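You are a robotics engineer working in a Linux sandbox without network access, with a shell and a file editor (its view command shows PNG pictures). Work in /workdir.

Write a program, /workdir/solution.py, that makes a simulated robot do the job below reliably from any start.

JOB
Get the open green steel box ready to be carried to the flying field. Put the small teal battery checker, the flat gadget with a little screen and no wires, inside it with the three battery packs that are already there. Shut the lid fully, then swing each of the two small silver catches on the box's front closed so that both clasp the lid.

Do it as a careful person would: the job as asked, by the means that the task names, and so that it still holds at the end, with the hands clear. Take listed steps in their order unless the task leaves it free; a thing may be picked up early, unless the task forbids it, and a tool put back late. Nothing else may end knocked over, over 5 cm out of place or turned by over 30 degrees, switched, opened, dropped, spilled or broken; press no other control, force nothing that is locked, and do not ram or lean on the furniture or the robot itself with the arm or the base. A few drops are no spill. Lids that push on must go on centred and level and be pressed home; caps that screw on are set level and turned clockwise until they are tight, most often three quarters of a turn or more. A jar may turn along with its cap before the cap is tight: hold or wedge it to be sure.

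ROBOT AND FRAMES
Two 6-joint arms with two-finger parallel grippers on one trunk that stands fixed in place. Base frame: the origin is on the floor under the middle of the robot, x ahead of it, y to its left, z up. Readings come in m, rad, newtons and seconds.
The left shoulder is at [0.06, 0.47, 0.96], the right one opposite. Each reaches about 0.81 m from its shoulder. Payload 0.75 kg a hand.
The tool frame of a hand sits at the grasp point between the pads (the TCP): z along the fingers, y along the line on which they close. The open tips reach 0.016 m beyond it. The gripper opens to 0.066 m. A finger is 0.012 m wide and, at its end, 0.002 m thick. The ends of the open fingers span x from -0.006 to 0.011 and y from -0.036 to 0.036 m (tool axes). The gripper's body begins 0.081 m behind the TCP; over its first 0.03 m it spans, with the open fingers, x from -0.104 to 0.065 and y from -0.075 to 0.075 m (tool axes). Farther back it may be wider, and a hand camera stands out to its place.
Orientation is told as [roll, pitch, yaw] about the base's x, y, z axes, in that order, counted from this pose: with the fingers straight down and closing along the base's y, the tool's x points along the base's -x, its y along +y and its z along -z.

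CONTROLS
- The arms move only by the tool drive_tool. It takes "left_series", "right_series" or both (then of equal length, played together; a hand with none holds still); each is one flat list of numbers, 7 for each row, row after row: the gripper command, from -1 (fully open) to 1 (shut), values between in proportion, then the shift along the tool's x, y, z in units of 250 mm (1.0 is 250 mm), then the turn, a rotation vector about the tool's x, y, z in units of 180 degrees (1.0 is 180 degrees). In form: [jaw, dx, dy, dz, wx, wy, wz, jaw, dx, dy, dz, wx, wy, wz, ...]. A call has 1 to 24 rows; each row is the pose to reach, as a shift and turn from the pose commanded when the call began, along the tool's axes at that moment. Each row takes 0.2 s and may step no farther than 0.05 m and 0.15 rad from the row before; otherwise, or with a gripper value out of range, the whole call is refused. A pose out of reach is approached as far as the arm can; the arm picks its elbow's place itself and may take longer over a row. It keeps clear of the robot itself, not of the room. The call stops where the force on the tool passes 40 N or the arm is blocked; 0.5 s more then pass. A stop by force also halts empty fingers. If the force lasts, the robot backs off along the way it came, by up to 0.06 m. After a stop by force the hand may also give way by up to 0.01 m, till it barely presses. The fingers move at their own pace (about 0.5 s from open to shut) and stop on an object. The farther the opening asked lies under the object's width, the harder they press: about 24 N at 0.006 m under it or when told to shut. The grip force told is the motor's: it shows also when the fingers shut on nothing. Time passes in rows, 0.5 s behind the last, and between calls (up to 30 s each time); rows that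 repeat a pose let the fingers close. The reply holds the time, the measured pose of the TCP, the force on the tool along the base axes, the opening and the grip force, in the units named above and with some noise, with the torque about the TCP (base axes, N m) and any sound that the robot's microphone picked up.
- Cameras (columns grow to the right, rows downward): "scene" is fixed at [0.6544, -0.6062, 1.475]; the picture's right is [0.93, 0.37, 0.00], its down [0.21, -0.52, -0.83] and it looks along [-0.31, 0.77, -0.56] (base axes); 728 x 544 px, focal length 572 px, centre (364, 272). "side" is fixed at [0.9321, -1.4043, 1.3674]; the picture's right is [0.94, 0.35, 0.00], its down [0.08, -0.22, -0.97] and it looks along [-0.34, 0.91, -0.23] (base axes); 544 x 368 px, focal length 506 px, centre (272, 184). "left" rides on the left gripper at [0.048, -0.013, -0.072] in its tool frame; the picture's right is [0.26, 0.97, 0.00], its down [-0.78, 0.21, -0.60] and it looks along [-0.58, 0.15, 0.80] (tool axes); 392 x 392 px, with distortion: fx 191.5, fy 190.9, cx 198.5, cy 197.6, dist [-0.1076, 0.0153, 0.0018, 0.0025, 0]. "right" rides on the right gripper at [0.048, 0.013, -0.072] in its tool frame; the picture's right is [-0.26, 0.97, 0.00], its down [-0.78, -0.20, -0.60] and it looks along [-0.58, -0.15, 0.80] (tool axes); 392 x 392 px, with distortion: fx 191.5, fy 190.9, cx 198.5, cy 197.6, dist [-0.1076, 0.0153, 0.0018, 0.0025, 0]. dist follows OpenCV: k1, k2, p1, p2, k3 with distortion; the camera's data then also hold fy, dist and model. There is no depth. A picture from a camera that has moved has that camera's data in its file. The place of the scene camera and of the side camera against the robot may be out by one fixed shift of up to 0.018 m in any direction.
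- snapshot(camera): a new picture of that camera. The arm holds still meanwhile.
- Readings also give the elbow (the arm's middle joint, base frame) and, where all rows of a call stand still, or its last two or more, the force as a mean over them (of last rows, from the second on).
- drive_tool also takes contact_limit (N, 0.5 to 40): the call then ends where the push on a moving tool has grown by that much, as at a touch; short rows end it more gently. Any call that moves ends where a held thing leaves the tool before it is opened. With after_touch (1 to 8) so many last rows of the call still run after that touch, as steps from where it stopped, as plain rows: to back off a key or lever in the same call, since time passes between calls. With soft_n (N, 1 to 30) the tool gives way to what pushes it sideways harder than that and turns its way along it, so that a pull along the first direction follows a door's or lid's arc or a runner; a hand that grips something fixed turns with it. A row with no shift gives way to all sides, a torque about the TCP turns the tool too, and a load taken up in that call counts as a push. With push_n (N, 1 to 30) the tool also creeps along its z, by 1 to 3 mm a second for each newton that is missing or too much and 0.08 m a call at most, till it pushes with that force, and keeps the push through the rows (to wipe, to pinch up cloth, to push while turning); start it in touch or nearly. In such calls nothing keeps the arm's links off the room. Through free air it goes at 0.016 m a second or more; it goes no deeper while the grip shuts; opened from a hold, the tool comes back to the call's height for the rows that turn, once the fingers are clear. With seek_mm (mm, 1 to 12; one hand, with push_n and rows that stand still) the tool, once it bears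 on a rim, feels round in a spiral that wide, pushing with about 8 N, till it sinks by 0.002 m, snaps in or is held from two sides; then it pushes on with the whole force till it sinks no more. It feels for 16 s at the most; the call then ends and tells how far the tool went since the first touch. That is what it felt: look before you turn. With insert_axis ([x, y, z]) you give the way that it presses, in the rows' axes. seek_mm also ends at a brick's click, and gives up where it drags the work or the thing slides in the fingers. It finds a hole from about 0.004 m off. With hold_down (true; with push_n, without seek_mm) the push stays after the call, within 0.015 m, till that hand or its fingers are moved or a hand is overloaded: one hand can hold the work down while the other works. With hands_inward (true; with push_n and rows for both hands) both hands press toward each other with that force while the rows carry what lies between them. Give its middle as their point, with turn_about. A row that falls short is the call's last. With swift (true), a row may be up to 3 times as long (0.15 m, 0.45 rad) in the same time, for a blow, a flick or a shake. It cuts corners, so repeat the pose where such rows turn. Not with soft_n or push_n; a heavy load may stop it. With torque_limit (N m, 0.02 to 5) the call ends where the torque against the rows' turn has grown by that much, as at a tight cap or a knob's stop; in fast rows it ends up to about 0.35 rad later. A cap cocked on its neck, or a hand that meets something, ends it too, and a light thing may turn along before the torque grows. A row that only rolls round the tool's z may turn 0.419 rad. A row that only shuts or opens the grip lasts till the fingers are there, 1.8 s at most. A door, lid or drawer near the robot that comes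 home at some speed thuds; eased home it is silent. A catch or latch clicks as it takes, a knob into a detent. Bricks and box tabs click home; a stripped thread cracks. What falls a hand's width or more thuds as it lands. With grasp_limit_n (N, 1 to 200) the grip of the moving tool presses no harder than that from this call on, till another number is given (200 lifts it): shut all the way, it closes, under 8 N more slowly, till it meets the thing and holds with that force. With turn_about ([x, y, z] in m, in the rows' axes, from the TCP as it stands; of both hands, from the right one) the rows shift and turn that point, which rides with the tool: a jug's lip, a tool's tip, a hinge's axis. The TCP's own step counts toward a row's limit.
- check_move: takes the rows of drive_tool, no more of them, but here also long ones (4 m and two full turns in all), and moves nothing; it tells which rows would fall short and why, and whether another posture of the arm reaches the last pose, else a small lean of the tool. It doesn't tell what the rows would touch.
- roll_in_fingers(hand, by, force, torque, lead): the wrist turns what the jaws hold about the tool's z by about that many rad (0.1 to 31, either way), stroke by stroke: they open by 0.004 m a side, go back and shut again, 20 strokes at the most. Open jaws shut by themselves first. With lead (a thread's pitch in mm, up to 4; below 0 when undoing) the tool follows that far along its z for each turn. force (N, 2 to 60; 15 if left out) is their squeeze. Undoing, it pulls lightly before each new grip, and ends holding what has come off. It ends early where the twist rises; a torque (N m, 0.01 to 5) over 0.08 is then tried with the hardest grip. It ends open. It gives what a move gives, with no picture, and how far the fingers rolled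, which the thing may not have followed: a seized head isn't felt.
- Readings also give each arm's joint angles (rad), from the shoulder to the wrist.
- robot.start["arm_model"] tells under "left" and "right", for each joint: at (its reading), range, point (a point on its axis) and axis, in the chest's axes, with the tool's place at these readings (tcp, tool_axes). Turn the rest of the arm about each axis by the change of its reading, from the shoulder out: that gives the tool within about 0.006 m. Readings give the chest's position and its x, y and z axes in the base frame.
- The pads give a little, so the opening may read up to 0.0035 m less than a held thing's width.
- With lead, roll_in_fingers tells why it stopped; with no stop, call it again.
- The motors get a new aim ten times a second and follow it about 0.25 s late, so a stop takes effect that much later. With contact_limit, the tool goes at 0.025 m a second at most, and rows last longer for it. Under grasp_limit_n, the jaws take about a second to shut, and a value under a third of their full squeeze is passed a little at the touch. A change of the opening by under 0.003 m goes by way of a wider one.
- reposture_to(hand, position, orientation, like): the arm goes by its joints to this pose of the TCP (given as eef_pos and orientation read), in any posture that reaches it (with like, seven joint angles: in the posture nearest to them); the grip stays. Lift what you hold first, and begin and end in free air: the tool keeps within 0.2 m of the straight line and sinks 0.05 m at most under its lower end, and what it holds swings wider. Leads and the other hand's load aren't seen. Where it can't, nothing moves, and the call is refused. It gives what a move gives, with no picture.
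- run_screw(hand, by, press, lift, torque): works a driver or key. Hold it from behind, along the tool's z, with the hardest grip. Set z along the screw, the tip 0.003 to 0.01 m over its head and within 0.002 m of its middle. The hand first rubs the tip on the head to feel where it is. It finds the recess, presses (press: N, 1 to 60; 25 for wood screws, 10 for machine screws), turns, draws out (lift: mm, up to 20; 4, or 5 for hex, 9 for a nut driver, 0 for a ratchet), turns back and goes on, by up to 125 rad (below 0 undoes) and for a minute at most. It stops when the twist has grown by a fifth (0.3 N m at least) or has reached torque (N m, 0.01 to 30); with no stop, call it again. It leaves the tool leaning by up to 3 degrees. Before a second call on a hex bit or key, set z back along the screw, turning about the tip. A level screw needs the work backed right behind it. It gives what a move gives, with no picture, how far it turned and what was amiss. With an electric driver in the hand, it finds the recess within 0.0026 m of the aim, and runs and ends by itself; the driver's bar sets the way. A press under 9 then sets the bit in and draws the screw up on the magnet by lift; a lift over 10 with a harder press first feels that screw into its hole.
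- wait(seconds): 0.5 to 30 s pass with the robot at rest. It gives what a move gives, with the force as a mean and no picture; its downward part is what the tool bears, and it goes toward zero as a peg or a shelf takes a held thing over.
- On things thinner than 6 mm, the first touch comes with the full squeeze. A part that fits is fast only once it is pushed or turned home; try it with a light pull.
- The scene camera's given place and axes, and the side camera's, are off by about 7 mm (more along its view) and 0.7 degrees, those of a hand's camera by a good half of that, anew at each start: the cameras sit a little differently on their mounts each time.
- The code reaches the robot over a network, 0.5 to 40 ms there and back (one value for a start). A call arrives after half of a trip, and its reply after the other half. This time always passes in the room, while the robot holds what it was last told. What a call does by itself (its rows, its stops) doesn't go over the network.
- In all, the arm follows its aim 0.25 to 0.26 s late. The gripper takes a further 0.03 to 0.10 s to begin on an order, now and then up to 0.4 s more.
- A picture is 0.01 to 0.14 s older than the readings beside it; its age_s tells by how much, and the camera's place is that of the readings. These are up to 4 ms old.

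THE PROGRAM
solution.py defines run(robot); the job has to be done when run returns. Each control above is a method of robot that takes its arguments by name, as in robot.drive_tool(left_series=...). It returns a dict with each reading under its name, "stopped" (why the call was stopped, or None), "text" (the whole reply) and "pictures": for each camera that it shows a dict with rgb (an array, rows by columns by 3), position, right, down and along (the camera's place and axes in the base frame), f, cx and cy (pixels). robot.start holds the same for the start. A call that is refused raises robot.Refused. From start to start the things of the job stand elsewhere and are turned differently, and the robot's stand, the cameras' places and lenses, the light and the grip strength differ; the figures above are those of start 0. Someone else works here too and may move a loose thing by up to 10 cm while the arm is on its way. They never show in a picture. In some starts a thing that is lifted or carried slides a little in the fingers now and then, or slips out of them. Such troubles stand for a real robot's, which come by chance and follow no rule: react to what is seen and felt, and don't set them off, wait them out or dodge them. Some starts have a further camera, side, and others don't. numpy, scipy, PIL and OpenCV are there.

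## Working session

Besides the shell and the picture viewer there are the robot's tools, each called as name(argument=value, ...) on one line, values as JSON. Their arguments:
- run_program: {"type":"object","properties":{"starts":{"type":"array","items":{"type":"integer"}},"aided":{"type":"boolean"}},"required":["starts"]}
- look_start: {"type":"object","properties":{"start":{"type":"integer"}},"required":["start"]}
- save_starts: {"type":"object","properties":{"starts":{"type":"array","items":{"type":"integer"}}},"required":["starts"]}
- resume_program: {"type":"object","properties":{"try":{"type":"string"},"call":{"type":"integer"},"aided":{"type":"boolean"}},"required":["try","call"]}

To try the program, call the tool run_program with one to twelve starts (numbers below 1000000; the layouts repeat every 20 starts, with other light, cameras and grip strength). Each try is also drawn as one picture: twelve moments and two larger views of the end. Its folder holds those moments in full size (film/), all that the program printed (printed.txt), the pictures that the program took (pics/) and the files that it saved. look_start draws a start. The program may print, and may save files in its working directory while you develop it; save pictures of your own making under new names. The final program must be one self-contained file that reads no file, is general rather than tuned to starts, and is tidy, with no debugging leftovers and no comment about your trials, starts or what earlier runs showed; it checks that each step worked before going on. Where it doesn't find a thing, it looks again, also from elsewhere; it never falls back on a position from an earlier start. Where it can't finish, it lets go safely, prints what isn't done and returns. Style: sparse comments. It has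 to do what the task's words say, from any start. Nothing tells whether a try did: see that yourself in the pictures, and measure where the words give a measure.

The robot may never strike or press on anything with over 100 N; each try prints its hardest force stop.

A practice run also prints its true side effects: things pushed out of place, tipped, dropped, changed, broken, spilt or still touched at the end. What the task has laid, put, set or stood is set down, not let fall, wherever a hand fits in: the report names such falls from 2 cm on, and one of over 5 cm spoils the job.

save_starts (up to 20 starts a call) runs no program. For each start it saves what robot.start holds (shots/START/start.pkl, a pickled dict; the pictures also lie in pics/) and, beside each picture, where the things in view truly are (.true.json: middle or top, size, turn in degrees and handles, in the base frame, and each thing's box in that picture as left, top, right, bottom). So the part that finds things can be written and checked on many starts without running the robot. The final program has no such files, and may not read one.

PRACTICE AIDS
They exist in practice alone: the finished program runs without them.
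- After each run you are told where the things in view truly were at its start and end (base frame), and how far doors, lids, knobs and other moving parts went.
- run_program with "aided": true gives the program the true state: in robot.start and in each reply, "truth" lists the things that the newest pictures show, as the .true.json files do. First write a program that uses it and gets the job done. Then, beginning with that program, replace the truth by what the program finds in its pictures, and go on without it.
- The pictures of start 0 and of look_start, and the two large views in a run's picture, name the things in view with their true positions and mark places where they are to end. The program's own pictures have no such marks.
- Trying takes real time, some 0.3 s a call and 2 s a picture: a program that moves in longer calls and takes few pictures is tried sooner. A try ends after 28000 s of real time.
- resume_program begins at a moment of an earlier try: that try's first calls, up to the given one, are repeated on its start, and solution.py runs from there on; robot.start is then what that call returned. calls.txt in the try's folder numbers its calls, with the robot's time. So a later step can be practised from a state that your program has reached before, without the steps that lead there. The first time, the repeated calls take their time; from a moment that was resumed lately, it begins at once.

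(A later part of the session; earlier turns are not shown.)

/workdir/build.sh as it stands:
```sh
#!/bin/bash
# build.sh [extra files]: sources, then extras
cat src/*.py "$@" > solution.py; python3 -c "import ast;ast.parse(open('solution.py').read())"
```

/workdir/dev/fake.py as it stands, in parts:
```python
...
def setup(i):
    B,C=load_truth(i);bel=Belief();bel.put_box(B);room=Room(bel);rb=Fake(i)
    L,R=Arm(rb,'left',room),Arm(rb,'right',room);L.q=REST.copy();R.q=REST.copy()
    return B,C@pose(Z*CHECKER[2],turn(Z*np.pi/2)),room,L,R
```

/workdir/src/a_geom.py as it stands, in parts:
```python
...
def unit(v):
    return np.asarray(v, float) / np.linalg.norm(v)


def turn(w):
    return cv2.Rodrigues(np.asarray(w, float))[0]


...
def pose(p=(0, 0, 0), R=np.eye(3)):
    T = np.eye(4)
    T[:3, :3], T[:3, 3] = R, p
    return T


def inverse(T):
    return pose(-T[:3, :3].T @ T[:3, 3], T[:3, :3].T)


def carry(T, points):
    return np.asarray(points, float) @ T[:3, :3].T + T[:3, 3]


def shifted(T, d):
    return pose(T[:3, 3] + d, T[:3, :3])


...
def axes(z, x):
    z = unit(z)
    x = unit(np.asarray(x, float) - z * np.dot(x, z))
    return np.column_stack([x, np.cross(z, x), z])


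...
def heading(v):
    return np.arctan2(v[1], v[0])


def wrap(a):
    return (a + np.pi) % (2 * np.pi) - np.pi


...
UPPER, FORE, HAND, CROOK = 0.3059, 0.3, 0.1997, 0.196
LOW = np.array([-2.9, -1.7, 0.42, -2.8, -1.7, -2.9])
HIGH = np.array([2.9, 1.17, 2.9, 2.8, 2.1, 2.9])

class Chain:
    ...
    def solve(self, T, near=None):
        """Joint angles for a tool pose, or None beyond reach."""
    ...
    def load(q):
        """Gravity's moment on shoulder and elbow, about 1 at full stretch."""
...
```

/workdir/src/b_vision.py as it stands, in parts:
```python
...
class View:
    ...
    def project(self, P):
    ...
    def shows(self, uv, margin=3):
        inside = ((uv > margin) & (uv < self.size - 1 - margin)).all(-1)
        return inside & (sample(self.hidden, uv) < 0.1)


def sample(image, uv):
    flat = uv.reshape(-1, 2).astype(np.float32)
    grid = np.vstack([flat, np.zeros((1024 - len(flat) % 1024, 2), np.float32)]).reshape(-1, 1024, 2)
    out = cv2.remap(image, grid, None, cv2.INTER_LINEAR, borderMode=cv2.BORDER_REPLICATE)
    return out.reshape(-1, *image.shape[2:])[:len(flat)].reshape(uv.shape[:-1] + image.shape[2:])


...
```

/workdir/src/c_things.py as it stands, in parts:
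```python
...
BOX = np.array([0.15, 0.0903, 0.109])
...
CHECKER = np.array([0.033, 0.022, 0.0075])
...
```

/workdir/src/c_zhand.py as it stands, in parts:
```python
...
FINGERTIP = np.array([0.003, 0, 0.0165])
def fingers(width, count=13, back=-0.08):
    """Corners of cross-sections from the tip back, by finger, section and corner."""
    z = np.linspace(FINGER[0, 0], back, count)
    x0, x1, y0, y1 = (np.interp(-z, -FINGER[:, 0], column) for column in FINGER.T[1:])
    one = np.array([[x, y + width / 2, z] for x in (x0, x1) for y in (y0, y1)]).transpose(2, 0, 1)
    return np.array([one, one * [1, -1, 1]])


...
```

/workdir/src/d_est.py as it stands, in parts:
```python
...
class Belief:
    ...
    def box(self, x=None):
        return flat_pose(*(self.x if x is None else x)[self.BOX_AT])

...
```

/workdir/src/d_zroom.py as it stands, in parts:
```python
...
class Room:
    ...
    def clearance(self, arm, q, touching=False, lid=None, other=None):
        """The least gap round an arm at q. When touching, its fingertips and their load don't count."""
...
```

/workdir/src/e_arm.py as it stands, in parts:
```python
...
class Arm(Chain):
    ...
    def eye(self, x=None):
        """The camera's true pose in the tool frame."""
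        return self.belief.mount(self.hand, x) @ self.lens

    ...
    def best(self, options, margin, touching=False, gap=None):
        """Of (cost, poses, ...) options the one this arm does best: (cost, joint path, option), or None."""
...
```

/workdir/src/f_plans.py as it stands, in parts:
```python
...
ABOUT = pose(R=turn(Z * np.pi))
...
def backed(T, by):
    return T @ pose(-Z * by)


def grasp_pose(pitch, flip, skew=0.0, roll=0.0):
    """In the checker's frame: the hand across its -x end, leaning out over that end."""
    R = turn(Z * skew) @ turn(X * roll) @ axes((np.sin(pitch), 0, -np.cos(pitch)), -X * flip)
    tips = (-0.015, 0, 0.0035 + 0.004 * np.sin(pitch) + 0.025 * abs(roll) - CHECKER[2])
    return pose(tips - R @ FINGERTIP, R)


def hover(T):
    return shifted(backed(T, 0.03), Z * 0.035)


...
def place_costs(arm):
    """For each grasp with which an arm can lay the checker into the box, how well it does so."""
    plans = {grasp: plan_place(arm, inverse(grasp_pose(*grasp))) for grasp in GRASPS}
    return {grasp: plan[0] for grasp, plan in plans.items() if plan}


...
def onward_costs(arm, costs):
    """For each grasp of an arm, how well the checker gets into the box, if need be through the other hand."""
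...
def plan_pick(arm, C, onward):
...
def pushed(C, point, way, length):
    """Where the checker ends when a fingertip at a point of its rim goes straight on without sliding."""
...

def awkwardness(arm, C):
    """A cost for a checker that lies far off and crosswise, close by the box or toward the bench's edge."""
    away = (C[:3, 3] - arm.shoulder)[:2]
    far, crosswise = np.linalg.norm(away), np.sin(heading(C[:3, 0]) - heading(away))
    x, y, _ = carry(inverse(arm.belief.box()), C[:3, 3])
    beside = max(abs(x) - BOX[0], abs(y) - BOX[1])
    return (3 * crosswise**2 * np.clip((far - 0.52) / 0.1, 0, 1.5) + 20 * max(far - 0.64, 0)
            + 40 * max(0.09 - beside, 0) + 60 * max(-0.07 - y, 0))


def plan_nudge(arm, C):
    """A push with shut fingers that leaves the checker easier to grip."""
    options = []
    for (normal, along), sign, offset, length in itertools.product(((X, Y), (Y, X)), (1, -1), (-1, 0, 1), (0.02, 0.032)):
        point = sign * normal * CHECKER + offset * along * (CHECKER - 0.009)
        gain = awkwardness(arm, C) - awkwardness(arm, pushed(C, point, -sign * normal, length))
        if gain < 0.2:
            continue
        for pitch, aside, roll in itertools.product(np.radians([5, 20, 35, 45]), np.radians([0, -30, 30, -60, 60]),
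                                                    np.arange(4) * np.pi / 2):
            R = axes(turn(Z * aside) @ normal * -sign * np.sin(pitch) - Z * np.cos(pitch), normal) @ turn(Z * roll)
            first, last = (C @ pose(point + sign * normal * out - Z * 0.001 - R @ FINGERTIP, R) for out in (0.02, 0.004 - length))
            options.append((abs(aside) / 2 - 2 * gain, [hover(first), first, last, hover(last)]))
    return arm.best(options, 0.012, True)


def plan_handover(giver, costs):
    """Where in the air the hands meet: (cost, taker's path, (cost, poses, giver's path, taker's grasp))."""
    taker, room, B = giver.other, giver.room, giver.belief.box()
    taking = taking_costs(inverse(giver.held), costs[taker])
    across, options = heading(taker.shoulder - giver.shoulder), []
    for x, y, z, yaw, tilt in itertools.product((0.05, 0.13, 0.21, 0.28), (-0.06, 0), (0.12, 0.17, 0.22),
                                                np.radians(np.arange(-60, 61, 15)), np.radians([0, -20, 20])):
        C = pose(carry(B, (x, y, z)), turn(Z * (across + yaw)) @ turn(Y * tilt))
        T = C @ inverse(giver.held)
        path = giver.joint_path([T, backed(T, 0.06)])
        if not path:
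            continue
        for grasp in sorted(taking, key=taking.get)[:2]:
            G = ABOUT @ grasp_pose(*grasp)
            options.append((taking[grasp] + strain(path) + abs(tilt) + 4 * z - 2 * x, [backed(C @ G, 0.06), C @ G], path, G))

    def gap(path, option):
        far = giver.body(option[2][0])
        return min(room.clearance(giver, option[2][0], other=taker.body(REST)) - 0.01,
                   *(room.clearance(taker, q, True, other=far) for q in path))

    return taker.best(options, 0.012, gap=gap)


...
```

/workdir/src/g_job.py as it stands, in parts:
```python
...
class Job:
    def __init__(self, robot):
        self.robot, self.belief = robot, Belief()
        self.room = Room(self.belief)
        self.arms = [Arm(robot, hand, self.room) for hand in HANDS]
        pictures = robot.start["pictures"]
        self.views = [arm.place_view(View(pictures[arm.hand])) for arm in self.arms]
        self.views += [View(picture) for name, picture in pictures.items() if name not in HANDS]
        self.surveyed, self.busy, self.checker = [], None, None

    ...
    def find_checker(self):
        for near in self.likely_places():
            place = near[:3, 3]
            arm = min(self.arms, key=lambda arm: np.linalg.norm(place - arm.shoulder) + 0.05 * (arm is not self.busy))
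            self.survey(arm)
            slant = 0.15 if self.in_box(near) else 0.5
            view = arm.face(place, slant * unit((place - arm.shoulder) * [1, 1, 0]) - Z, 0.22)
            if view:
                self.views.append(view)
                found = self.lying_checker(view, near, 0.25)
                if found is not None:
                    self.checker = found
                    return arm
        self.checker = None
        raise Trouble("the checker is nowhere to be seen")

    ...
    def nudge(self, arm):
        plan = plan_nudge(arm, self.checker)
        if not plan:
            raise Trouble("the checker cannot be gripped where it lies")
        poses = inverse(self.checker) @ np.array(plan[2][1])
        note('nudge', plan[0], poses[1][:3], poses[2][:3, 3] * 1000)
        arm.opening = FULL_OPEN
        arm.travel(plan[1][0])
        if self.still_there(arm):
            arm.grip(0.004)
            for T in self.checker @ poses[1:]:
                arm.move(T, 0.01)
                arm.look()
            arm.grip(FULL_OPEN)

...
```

View /workdir/v/s.png

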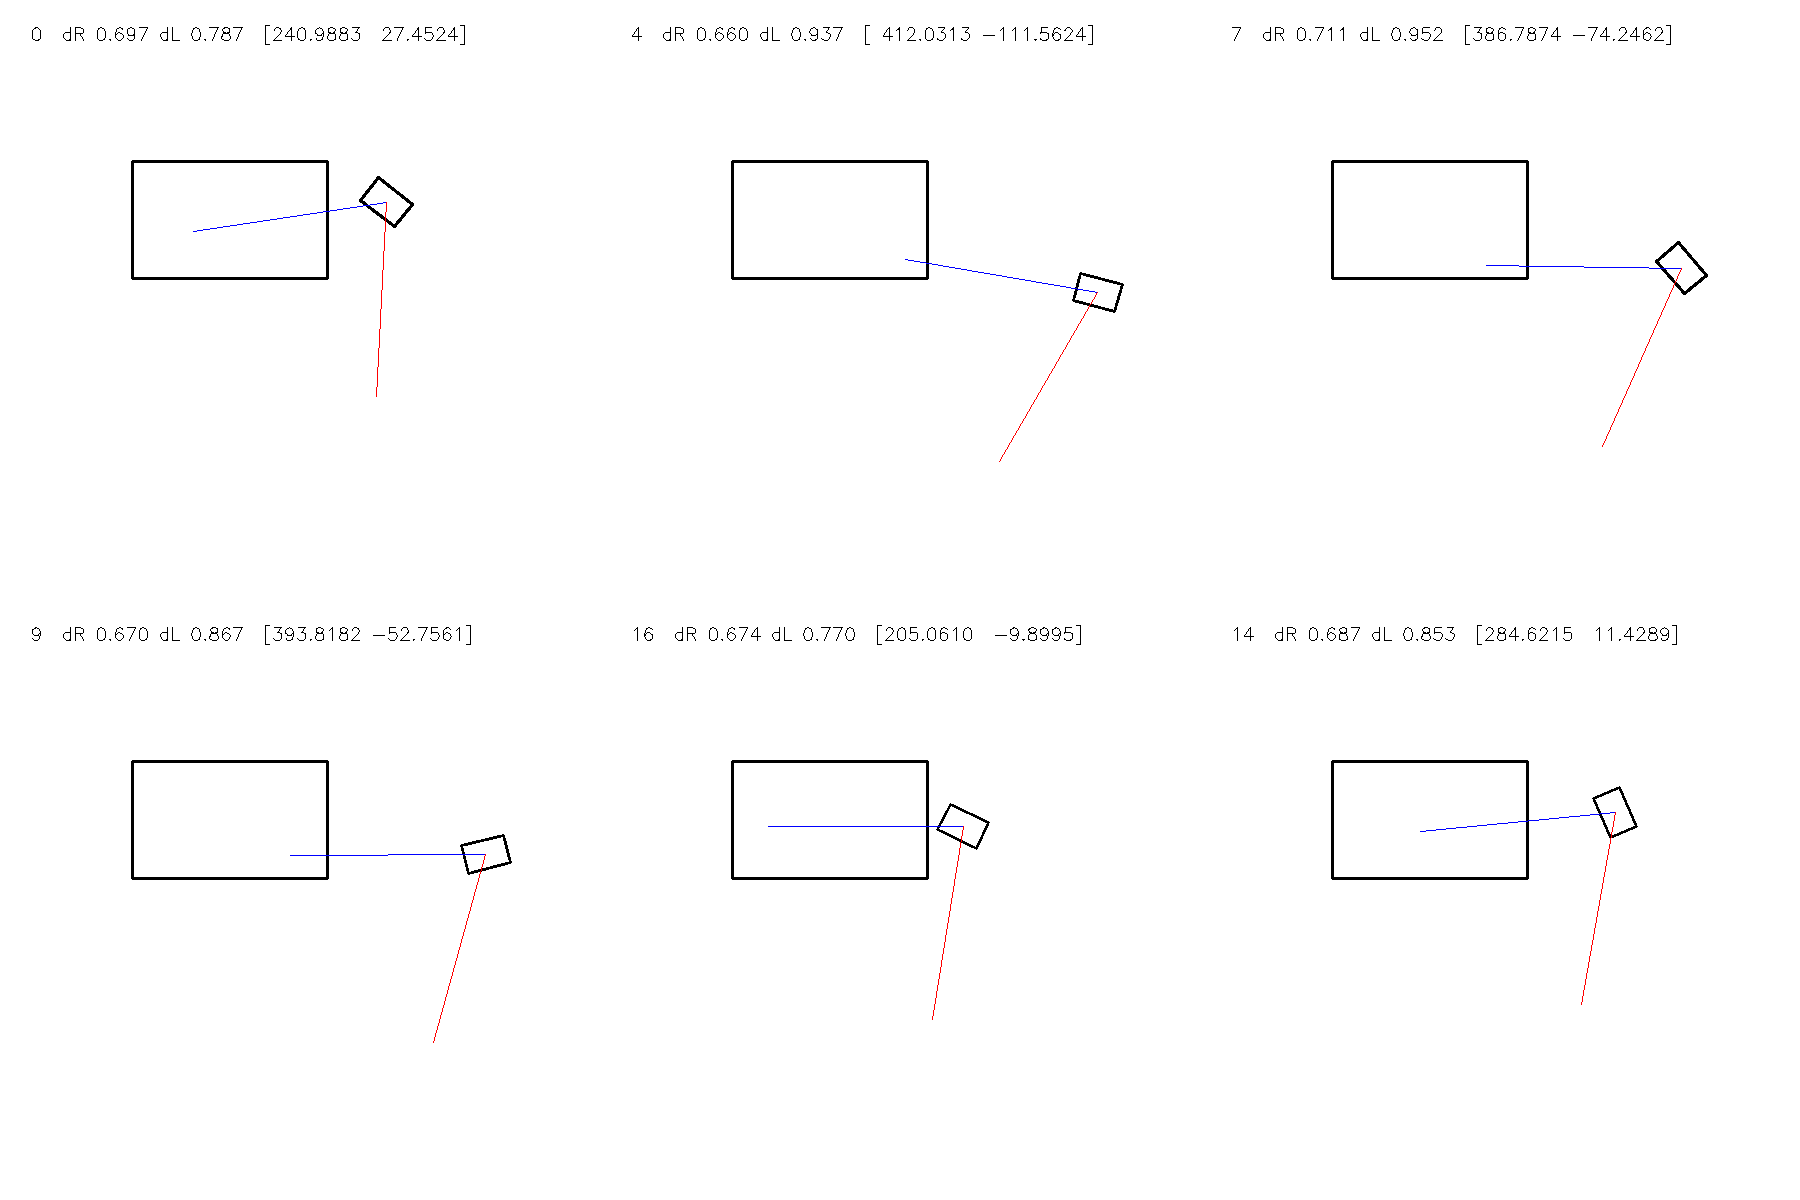

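```bash
cd /workdir; cat > dev/p5.py <<'E'
from dev.fake import *
np.set_printoptions(precision=2)
for i in (16,7):
  B,C,room,L,R=setup(i);print(R.shoulder)
  for pitch in (40,45,50,55):
    for end in(np.eye(4),ABOUT):
        for skew in(-20,20,-30,30):
          for flip in (1,-1):
            T=C@end@grasp_pose(np.radians(pitch),flip,np.radians(skew));d=np.linalg.norm(backed(T,HAND)[:3,3]-R.shoulder);d2=np.linalg.norm(backed(hover(T),HAND)[:3,3]-R.shoulder)
            if d<0.615:
                q=R.solve(T);print(i,pitch,skew,flip,'%.3f %.3f'%(d,d2),q,q is not None and round(room.clearance(R,q,True),3))
E
python3 -m dev.p5
```

```text
[ 0.06 -0.47  0.96]
16 40 -20 1 0.601 0.592 [ 0.42  1.31  0.45  0.69  1.15 -1.35] 0.033
16 40 -20 -1 0.599 0.590 [0.41 1.30 0.49 0.70 1.13 1.77] 0.026
16 40 -30 1 0.581 0.569 [ 0.44  1.15  0.78  0.72  0.90 -1.31] 0.024
16 40 -30 -1 0.578 0.566 [0.43 1.14 0.80 0.74 0.89 1.81] 0.026
16 45 -20 1 0.596 0.586 [ 0.40  1.28  0.56  0.82  1.09 -1.47] 0.026
16 45 -20 -1 0.595 0.584 [0.39 1.27 0.58 0.82 1.08 1.65] 0.013
16 45 -30 1 0.573 0.559 [ 0.42  1.13  0.86  0.88  0.85 -1.46] 0.026
16 45 -30 -1 0.571 0.557 [0.42 1.13 0.88 0.89 0.84 1.66] 0.013
16 50 -20 1 0.592 0.581 [ 0.38  1.27  0.62  0.94  1.07 -1.58] 0.017
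16 50 -20 -1 0.591 0.579 [0.37 1.27 0.64 0.95 1.06 1.55] 0.001
16 50 -30 1 0.567 0.551 [ 0.40  1.13  0.91  1.03  0.83 -1.61] 0.017
16 50 -30 -1 0.566 0.549 [0.40 1.13 0.93 1.05 0.83 1.51] 0.001
16 55 -20 1 0.590 0.576 [ 0.36  1.28  0.66  1.06  1.06 -1.68] 0.007
16 55 -20 -1 0.589 0.576 [0.36 1.28 0.67 1.06 1.06 1.45] -0.012
16 55 -30 1 0.563 0.545 [ 0.39  1.14  0.96  1.19  0.83 -1.76] 0.007
16 55 -30 -1 0.562 0.543 [0.38 1.14 0.97 1.20 0.83 1.37] -0.012
[ 0.06 -0.47  0.96]
7 40 -30 1 0.600 0.586 [ 0.22  1.30  0.46  0.59  0.92 -1.02] 0.034
7 40 -30 -1 0.597 0.583 [0.21 1.28 0.53 0.61 0.89 2.09] 0.026
7 45 -20 1 0.611 0.598 None False
7 45 -20 -1 0.609 0.596 None False
7 45 -30 1 0.591 0.574 [ 0.20  1.24  0.64  0.76  0.81 -1.19] 0.026
7 45 -30 -1 0.589 0.571 [0.19 1.23 0.67 0.78 0.79 1.92] 0.013
7 50 -20 1 0.606 0.590 [ 0.15  1.45  0.26  0.84  1.05 -1.29] 0.017
7 50 -20 -1 0.604 0.588 [0.15 1.41 0.35 0.86 1.02 1.80] 0.001
7 50 -30 1 0.583 0.564 [ 0.18  1.21  0.74  0.94  0.74 -1.37] 0.017
7 50 -30 -1 0.581 0.562 [0.18 1.21 0.77 0.96 0.73 1.74] 0.001
7 55 -20 1 0.601 0.584 [ 0.14  1.38  0.45  1.00  0.97 -1.47] 0.007
7 55 -20 -1 0.600 0.583 [0.13 1.37 0.48 1.01 0.96 1.65] -0.012
7 55 -30 1 0.577 0.556 [ 0.17  1.20  0.82  1.14  0.71 -1.56] 0.007
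7 55 -30 -1 0.575 0.554 [0.17 1.20 0.83 1.16 0.71 1.55] -0.012
```

```bash
cd /workdir; python3 - <<'E'
import pickle,numpy as np
s=pickle.load(open('shots/16/start.pkl','rb'));m=s['arm_model']['right']
print(m['range']);print(m['at']);print(s['right_joint angles'])
E
grep -n "check_move" -r dev/*.py | head; grep -rn "short" runs/00[2-5]*/printed.txt | head -20
```

```text
[[-3.05433, 3.05433], [-1.81514, 1.22173], [0.0, 0.0], [0.03491, 3.10669], [-3.05433, 3.05433], [-1.8326, 2.19911], [-3.05433, 3.05433]]
[1.06343, 0.56392, 0.0, 0.39619, 0.00035, 2.19161, 1.06221]
[1.063, 0.564, 0.0, 0.396, 0.0, 2.192, 1.063]
```

```bash
cd /workdir; python3 - <<'E'
s=open('/workdir/src/a_geom.py').read()
s=s.replace("HIGH = np.array([2.9, 1.17,","HIGH = np.array([2.9, 1.2,")
open('/workdir/src/a_geom.py','w').write(s)
s=open('/workdir/src/f_plans.py').read()
a=s.index("def awkwardness");b=s.index("def plan_handover")
new='''def awkwardness(arm, C):
    """A cost for a checker that lies far off and crosswise, or close by the box."""
    away = (C[:3, 3] - arm.shoulder)[:2]
    far, crosswise = np.linalg.norm(away), abs(np.sin(heading(C[:3, 0]) - heading(away)))
    beside = (np.abs(carry(inverse(arm.belief.box()), C[:3, 3])) - BOX)[:2].max()
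    return (2 * np.arcsin(crosswise) * np.clip((far - 0.52) / 0.1, 0, 1.3) + 20 * max(far - 0.66, 0)
            + 20 * max(0.09 - beside, 0))


def plan_nudge(arm, C, view):
    """A push or pull with shut fingers that leaves the checker easier to grip, and on the bench."""
    away = C[:3, :3].T @ unit((C[:3, 3] - arm.shoulder) * [1, 1, 0])
    hands = [pose(R=axes(turn(Z * aside) @ away * np.sin(pitch) - Z * np.cos(pitch), away) @ turn(Z * roll))
             for pitch, aside, roll in itertools.product(np.radians([10, 25, 35, 45]), np.radians([0, -25, 25, -50, 50]),
                                                         np.arange(4) * np.pi / 2)]
    tips, options = fingers(0, 15, -0.01).reshape(-1, 3), []
    for (normal, along), sign, offset, length in itertools.product(((X, Y), (Y, X)), (1, -1), (-1, 0, 1), (0.02, 0.032)):
        way, point = -sign * normal, sign * normal * CHECKER + offset * along * (CHECKER - 0.009)
        after = pushed(C, point, way, length)
        gain = awkwardness(arm, C) - awkwardness(arm, after)
        ahead = after[:3, 3] + 0.045 * unit(after[:3, 3] - C[:3, 3]) - Z * CHECKER[2]
        if gain < 0.2 or view.off_bench(ahead):
            continue
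        for T in hands:
            points = carry(T, tips)
            low = points[:, 2].min()
            beside = points[points[:, 2] < low + 2 * CHECKER[2] - 0.005]
            lead = way * (beside @ way).max() + along * (beside @ along).mean() + Z * (low + CHECKER[2] - 0.003)
            first, last = (C @ shifted(T, point - lead + way * by) for by in (-0.009, length))
            options.append((max(-way @ T[:3, 2], 0) - 2 * gain, [hover(first), first, last, hover(last)]))
    return arm.best(options, 0.008, True)


'''
s=s[:a]+new+s[b:]
open('/workdir/src/f_plans.py','w').write(s)
s=open('/workdir/src/b_vision.py').read()
s=s.replace('''        return inside & (sample(self.hidden, uv) < 0.1)
''','''        return inside & (sample(self.hidden, uv) < 0.1)

    def off_bench(self, point):
        """Whether something else than the bench's warm brown shows at a point."""
        uv = self.project(carry(inverse(self.pose), [point]))
        red, green, blue = sample(self.tone, uv)[0]
        return bool(self.shows(uv)[0]) and (red < 1.04 * blue or red < 0.99 * green)
''')
open('/workdir/src/b_vision.py','w').write(s)
s=open('/workdir/src/g_job.py').read()
s=s.replace("plan = plan_nudge(arm, self.checker)","plan = plan_nudge(arm, self.checker, self.checker_view)")
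s=s.replace("                    self.checker = found\n","                    self.checker, self.checker_view = found, view\n")
s=s.replace("self.surveyed, self.busy, self.checker = [], None, None","self.surveyed, self.busy = [], None\n        self.checker = self.checker_view = None")
open('/workdir/src/g_job.py','w').write(s)
E
cat > dev/p3.py <<'E'
from dev.fake import *
class V:
    def off_bench(s,p): return False
_p=pushed
for i in (0,4,7,9,16):
    B,C,room,L,R=setup(i);costs={a:place_costs(a) for a in(L,R)};on=onward_costs(R,costs)
    for k in range(3):
        t=time.time();p=plan_pick(R,C,on);away=C[:2,3]-R.shoulder[:2]
        print(i,'far %.3f'%np.linalg.norm(away),'off %.0f'%np.degrees(wrap(2*(heading(C[:3,0])-heading(away)))/2),'awk %.1f'%awkwardness(R,C),p and round(p[0],1))
        n=plan_nudge(R,C,V())
        if not n: print('  none');break
        a,b=[carry(inverse(C)@T,FINGERTIP) for T in n[2][1][1:3]];w=unit(b-a);l=np.linalg.norm(b-a)-0.009
        al=np.abs(np.cross(Z,w));pt=-w*CHECKER+al*np.round(a@al/((CHECKER-.009)@al))*(CHECKER-.009)
        print('   nudge',pt*1000,w,round(l,3),'pitch %.0f'%np.degrees(np.arccos(-n[2][1][1][2,2])),'pull' if (C[:3,:3]@w)[:2]@away<0 else 'push','%.1fs'%(time.time()-t));C=pushed(C,pt,w,l)
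E
python3 -m dev.p3; ./build.sh dev/hook.py
```

```text
0 far 0.697 off 55 awk 3.2 6.7
   nudge [-24.0000 -22.0000   0.0000] [0.0000 1.0000 0.0000] 0.032 pitch 45 pull 0.1s
0 far 0.689 off 20 awk 1.8 5.6
   nudge [-24.0000 -22.0000   0.0000] [-0.0000  1.0000  0.0000] 0.02 pitch 35 pull 0.2s
0 far 0.692 off -1 awk 1.2 7.5
  none
4 far 0.660 off -75 awk 3.4 7.5
   nudge [-24.0000  22.0000   0.0000] [ 0.0000 -1.0000  0.0000] 0.032 pitch 35 pull 0.2s
4 far 0.647 off -40 awk 1.8 5.5
   nudge [-24.0000  22.0000   0.0000] [ 0.0000 -1.0000  0.0000] 0.032 pitch 35 pull 0.3s
4 far 0.644 off -5 awk 0.2 6.0
  none
7 far 0.711 off 65 awk 4.0 None
   nudge [-24.0000 -22.0000   0.0000] [0.0000 1.0000 0.0000] 0.032 pitch 45 push 0.1s
7 far 0.721 off 33 awk 2.7 6.0
   nudge [24.0000 22.0000 -0.0000] [-0.0000 -1.0000  0.0000] 0.032 pitch 45 pull 0.1s
7 far 0.721 off -2 awk 1.3 5.9
  none
9 far 0.670 off -60 awk 2.9 6.6
   nudge [-24.0000  22.0000   0.0000] [ 0.0000 -1.0000  0.0000] 0.032 pitch 35 pull 0.2s
9 far 0.661 off -26 awk 1.2 5.7
   nudge [-24.0000  22.0000   0.0000] [ 0.0000 -1.0000  0.0000] 0.02 pitch 35 pull 0.2s
9 far 0.662 off -5 awk 0.3 6.1
  none
16 far 0.674 off 73 awk 4.3 7.5
  none
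```

run_program(starts=[6,10,7,16], aided=true)

```text
start 6: the program crashed; ended at 91 s after 42 calls; force stops 0; side effects: checker is still touched; picture: runs/008_start6/film.png
truly, at the start (base frame, m): battery checker middle [0.656, -0.16, 0.761], turned -42.0 degrees; battery safety box middle [0.502, 0.042, 0.805], turned -45.0 degrees; safety box lid middle [0.585, 0.126, 0.952], turned to 105.0 degrees (shut 0.0, open 105.0); left box catch middle [0.366, 0.038, 0.823], turned to 60.0 degrees (shut 0.0, open 60.0); right box catch middle [0.498, -0.094, 0.823], turned to 60.0 degrees (shut 0.0, open 60.0); battery pack middle [0.438, 0.082, 0.77], turned -44.0 degrees; battery pack middle [0.463, 0.115, 0.765], turned -45.0 degrees; battery pack middle [0.488, 0.148, 0.765], turned -46.0 degrees
truly, at the end (base frame, m): battery checker middle [0.495, -0.036, 0.922], turned 0.0 degrees; battery safety box middle [0.502, 0.042, 0.805], turned -45.0 degrees; safety box lid middle [0.585, 0.126, 0.952], turned to 105.0 degrees (shut 0.0, open 105.0); left box catch middle [0.366, 0.038, 0.823], turned to 60.0 degrees (shut 0.0, open 60.0); right box catch middle [0.498, -0.094, 0.823], turned to 60.0 degrees (shut 0.0, open 60.0); red battery wire middle [0.49, 0.025, 0.761]; orange pack's plug middle [0.525, -0.002, 0.757], turned -134.0 degrees; battery pack middle [0.438, 0.082, 0.77], turned -44.0 degrees; green pack's plug middle [0.562, 0.072, 0.757], turned -136.0 degrees; battery pack middle [0.463, 0.115, 0.765], turned -45.0 degrees; battery pack middle [0.488, 0.148, 0.765], turned -46.0 degrees; steel parts dish middle [0.658, 0.156, 0.759], turned -45.0 degrees; throttle stick gimbal middle [0.726, 0.094, 0.786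], turned to -0.0 degrees (shut -22.0, open 22.0); radio controller middle [0.767, 0.076, 0.769], turned -39.0 degrees; pitch stick middle [0.794, 0.038, 0.804], turned to 0.0 degrees (shut -25.0, open 25.0); pitch stick gimbal middle [0.794, 0.038, 0.786], turned to -0.0 degrees (shut -22.0, open 22.0)
truly, parts that move: safety box lid turns from 0 (shut) to 105 (open) degrees: 105 at the start, 105 to 105 on the way, 105 at the end; left box catch turns from 0 (shut) to 60 (open) degrees: 60 at the start, 60 to 60 on the way, 60 at the end; right box catch turns from 0 (shut) to 60 (open) degrees: 60 at the start, 60 to 60 on the way, 60 at the end; rear right motor turns from 0 (shut) to 360 (open) degrees: -0 at the start, -0 to -0 on the way, -0 at the end; carton lid turns from 0 (shut) to 150 (open) degrees: -0 at the start, -0 to -0 on the way, -0 at the end; front battery strap turns from -20 (shut) to 20 (open) degrees: 0 at the start, 0 to 0 on the way, 0 at the end; rear battery strap turns from -20 (shut) to 20 (open) degrees: 0 at the start, 0 to 0 on the way, 0 at the end; front right motor turns from 0 (shut) to 360 (open) degrees: -0 at the start, -0 to -0 on the way, -0 at the end
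Trying again: the left arm has no clear way.
Trying again: the left arm has no clear way.
Trying again: the left arm has no clear way.
Trying again: the left arm has no clear way.
Trying again: the left arm has no clear way.
Trying again: the left arm has no clear way.
Trying again: the left arm has no clear way.
Trying again: the left arm has no clear way.
Trying again: the left arm has no clear way.
Trying again: the left arm has no clear way.
Trying again: the left arm has no clear way.
Trying again: the left arm has no clear way.
Traceback (most recent call last):
  File "solution.py", line 1398, in run
    try: _run(spy)
         ~~~~^^^^^
  File "solution.py", line 1358, in run
    job.stow_checker()
    ~~~~~~~~~~~~~~~~^^
  File "solution.py", line 1302, in stow_checker
    raise Trouble("the checker could not be put into the box")
<run_path>.Trouble: the checker could not be put into the box

start 10: the program ran to its end; ended at 162 s after 71 calls; force stops 0; side effects: none; picture: runs/008_start10/film.png
truly, at the start (base frame, m): battery checker middle [0.501, -0.341, 0.761], turned 50.0 degrees; battery safety box middle [0.445, 0.005, 0.805], turned -91.0 degrees; safety box lid middle [0.563, 0.003, 0.952], turned to 105.0 degrees (shut 0.0, open 105.0); left box catch middle [0.348, 0.1, 0.823], turned to 60.0 degrees (shut 0.0, open 60.0); right box catch middle [0.344, -0.086, 0.823], turned to 60.0 degrees (shut 0.0, open 60.0); battery pack middle [0.43, 0.078, 0.77], turned -90.0 degrees; red battery wire middle [0.424, 0.002, 0.761]; black battery wire middle [0.434, 0.002, 0.761]; battery pack middle [0.471, 0.083, 0.765], turned -91.0 degrees; red battery wire middle [0.464, 0.016, 0.761]; orange pack's plug middle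 [0.429, -0.043, 0.757], turned 180.0 degrees; black battery wire middle [0.474, 0.016, 0.761]
truly, at the end (base frame, m): battery checker middle [0.442, -0.101, 0.764], turned 0.0 degrees; battery safety box middle [0.446, 0.005, 0.805], turned -91.0 degrees; safety box lid middle [0.443, 0.005, 0.862], turned to -0.0 degrees (shut 0.0, open 105.0); left box catch middle [0.348, 0.101, 0.827], turned to 1.2 degrees (shut 0.0, open 60.0); right box catch middle [0.345, -0.088, 0.827], turned to -0.0 degrees (shut 0.0, open 60.0)
truly, parts that move: safety box lid turns from 0 (shut) to 105 (open) degrees: 105 at the start, -0 to 105 on the way, -0 at the end; left box catch turns from 0 (shut) to 60 (open) degrees: 60 at the start, -0 to 60 on the way, 1.2 at the end; right box catch turns from 0 (shut) to 60 (open) degrees: 60 at the start, -0 to 60 on the way, -0 at the end; pitch stick turns from -25 (shut) to 25 (open) degrees: 0 at the start, 0 to 0 on the way, 0 at the end; pitch stick gimbal turns from -22 (shut) to 22 (open) degrees: -0 at the start, -0 to -0 on the way, -0 at the end; radio power switch turns from -18 (shut) to 18 (open) degrees: -18 at the start, -18 to -18 on the way, -18 at the end; throttle stick turns from -25 (shut) to 25 (open) degrees: -25 at the start, -25 to -25 on the way, -25 at the end; throttle stick gimbal turns from -22 (shut) to 22 (open) degrees: -0 at the start, -0 to -0 on the way, -0 at the end

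start 7: the program crashed; ended at 139 s after 80 calls; force stops 0; side effects: none; picture: runs/008_start7/film.png
truly, at the start (base frame, m): battery checker middle [0.723, -0.213, 0.761], turned 176.0 degrees; battery safety box middle [0.502, 0.113, 0.805], turned -45.0 degrees; safety box lid middle [0.585, 0.197, 0.952], turned to 105.0 degrees (shut 0.0, open 105.0); left box catch middle [0.366, 0.109, 0.823], turned to 60.0 degrees (shut 0.0, open 60.0); right box catch middle [0.498, -0.023, 0.823], turned to 60.0 degrees (shut 0.0, open 60.0); battery pack middle [0.438, 0.153, 0.77], turned -44.0 degrees; battery pack middle [0.463, 0.186, 0.765], turned -45.0 degrees; battery pack middle [0.488, 0.219, 0.765], turned -46.0 degrees; red battery wire middle [0.49, 0.096, 0.761]; red battery wire middle [0.507, 0.134, 0.761]; black battery wire middle [0.497, 0.103, 0.761]; black battery wire middle [0.515, 0.142, 0.761]
truly, at the end (base frame, m): battery checker middle [0.691, -0.054, 0.761], turned 169.0 degrees; battery safety box middle [0.502, 0.113, 0.805], turned -45.0 degrees; safety box lid middle [0.585, 0.197, 0.952], turned to 105.0 degrees (shut 0.0, open 105.0); left box catch middle [0.366, 0.109, 0.823], turned to 60.0 degrees (shut 0.0, open 60.0); right box catch middle [0.498, -0.023, 0.823], turned to 60.0 degrees (shut 0.0, open 60.0); orange pack's plug middle [0.525, 0.069, 0.757], turned -134.0 degrees; purple pack's plug middle [0.542, 0.107, 0.757], turned -135.0 degrees; red battery wire middle [0.49, 0.096, 0.761]; black battery wire middle [0.497, 0.103, 0.761]; green pack's plug middle [0.562, 0.142, 0.757], turned -136.0 degrees; red battery wire middle [0.507, 0.134, 0.761]; battery pack middle [0.831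, 0.032, 0.764], turned 41.0 degrees; black battery wire middle [0.515, 0.142, 0.761]; pitch stick middle [0.794, 0.109, 0.804], turned to 0.0 degrees (shut -25.0, open 25.0); throttle stick middle [0.72, 0.158, 0.802], turned to -25.0 degrees (shut -25.0, open 25.0); battery pack middle [0.87, -0.01, 0.766], turned 48.0 degrees
truly, parts that move: safety box lid turns from 0 (shut) to 105 (open) degrees: 105 at the start, 105 to 105 on the way, 105 at the end; left box catch turns from 0 (shut) to 60 (open) degrees: 60 at the start, 60 to 60 on the way, 60 at the end; right box catch turns from 0 (shut) to 60 (open) degrees: 60 at the start, 60 to 60 on the way, 60 at the end; rear right motor turns from 0 (shut) to 360 (open) degrees: -0 at the start, -0 to -0 on the way, -0 at the end; front battery strap turns from -20 (shut) to 20 (open) degrees: 0 at the start, 0 to 0 on the way, 0 at the end; rear battery strap turns from -20 (shut) to 20 (open) degrees: 0 at the start, 0 to 0 on the way, 0 at the end; front right motor turns from 0 (shut) to 360 (open) degrees: -0 at the start, -0 to -0 on the way, -0 at the end; carton lid turns from 0 (shut) to 150 (open) degrees: -0 at the start, -0 to -0 on the way, -0 at the end
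Trying again: the checker cannot be gripped where it lies.
Trying again: the checker cannot be gripped where it lies.
Trying again: the checker cannot be gripped where it lies.
Trying again: the checker cannot be gripped where it lies.
Trying again: the checker cannot be gripped where it lies.
Trying again: the checker cannot be gripped where it lies.
Trying again: the checker cannot be gripped where it lies.
Trying again: the checker cannot be gripped where it lies.
Trying again: the checker cannot be gripped where it lies.
Trying again: the checker cannot be gripped where it lies.
Trying again: the checker cannot be gripped where it lies.
Traceback (most recent call last):
  File "solution.py", line 1398, in run
    try: _run(spy)
         ~~~~^^^^^
  File "solution.py", line 1358, in run
    job.stow_checker()
    ~~~~~~~~~~~~~~~~^^
  File "solution.py", line 1302, in stow_checker
    raise Trouble("the checker could not be put into the box")
<run_path>.Trouble: the checker could not be put into the box

start 16: the program ran to its end; ended at 213 s after 96 calls; force stops 0; side effects: none; picture: runs/008_start16/film.png
truly, at the start (base frame, m): battery checker middle [0.605, -0.074, 0.761], turned -161.0 degrees; battery safety box middle [0.467, 0.078, 0.805], turned -45.0 degrees; safety box lid middle [0.55, 0.161, 0.952], turned to 105.0 degrees (shut 0.0, open 105.0); left box catch middle [0.331, 0.073, 0.823], turned to 60.0 degrees (shut 0.0, open 60.0); right box catch middle [0.462, -0.058, 0.823], turned to 60.0 degrees (shut 0.0, open 60.0); battery pack middle [0.403, 0.117, 0.77], turned -44.0 degrees; battery pack middle [0.428, 0.151, 0.765], turned -45.0 degrees; red battery wire middle [0.455, 0.06, 0.761]; battery pack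 middle [0.453, 0.184, 0.765], turned -46.0 degrees; black battery wire middle [0.462, 0.068, 0.761]; red battery wire middle [0.472, 0.099, 0.761]; black battery wire middle [0.479, 0.106, 0.761]
truly, at the end (base frame, m): battery checker middle [0.534, 0.002, 0.764], turned -136.0 degrees; battery safety box middle [0.464, 0.08, 0.805], turned -46.0 degrees; safety box lid middle [0.462, 0.078, 0.862], turned to -0.0 degrees (shut 0.0, open 105.0); left box catch middle [0.327, 0.078, 0.827], turned to 0.0 degrees (shut 0.0, open 60.0); right box catch middle [0.459, -0.057, 0.827], turned to 0.0 degrees (shut 0.0, open 60.0); yellow propeller middle [0.38, 0.535, 0.784], turned -45.0 degrees; rear right motor middle [0.391, 0.53, 0.772], turned to -0.0 degrees (shut 0.0, open 360.0); drone's battery socket middle [0.353, 0.62, 0.791], turned 106.0 degrees; front battery strap middle [0.47, 0.585, 0.796], turned to 0.0 degrees (shut -20.0, open 20.0); rear battery strap middle [0.444, 0.615, 0.786], turned to 0.0 degrees (shut -20.0, open 20.0); pink propeller middle [0.508, 0.48, 0.784], turned -45.0 degrees; front right motor middle [0.519, 0.492, 0.772], turned to -0.0 degrees (shut 0.0, open 360.0); carton lid middle [0.261, 0.758, 0.844], turned to -0.0 degrees (shut 0.0, open 150.0); racing drone middle [0.459, 0.602, 0.782], turned 73.0 degrees; purple propeller middle [0.453, 0.694, 0.784], turned -45.0 degrees
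truly, parts that move: safety box lid turns from 0 (shut) to 105 (open) degrees: 105 at the start, -0 to 105 on the way, -0 at the end; left box catch turns from 0 (shut) to 60 (open) degrees: 60 at the start, -0 to 60 on the way, 0 at the end; right box catch turns from 0 (shut) to 60 (open) degrees: 60 at the start, -0 to 60 on the way, 0 at the end; rear right motor turns from 0 (shut) to 360 (open) degrees: -0 at the start, -0 to -0 on the way, -0 at the end; front battery strap turns from -20 (shut) to 20 (open) degrees: 0 at the start, 0 to 0 on the way, 0 at the end; rear battery strap turns from -20 (shut) to 20 (open) degrees: 0 at the start, 0 to 0 on the way, 0 at the end; carton lid turns from 0 (shut) to 150 (open) degrees: -0 at the start, -0 to -0 on the way, -0 at the end; pitch stick turns from -25 (shut) to 25 (open) degrees: 0 at the start, 0 to 0 on the way, 0 at the end
```

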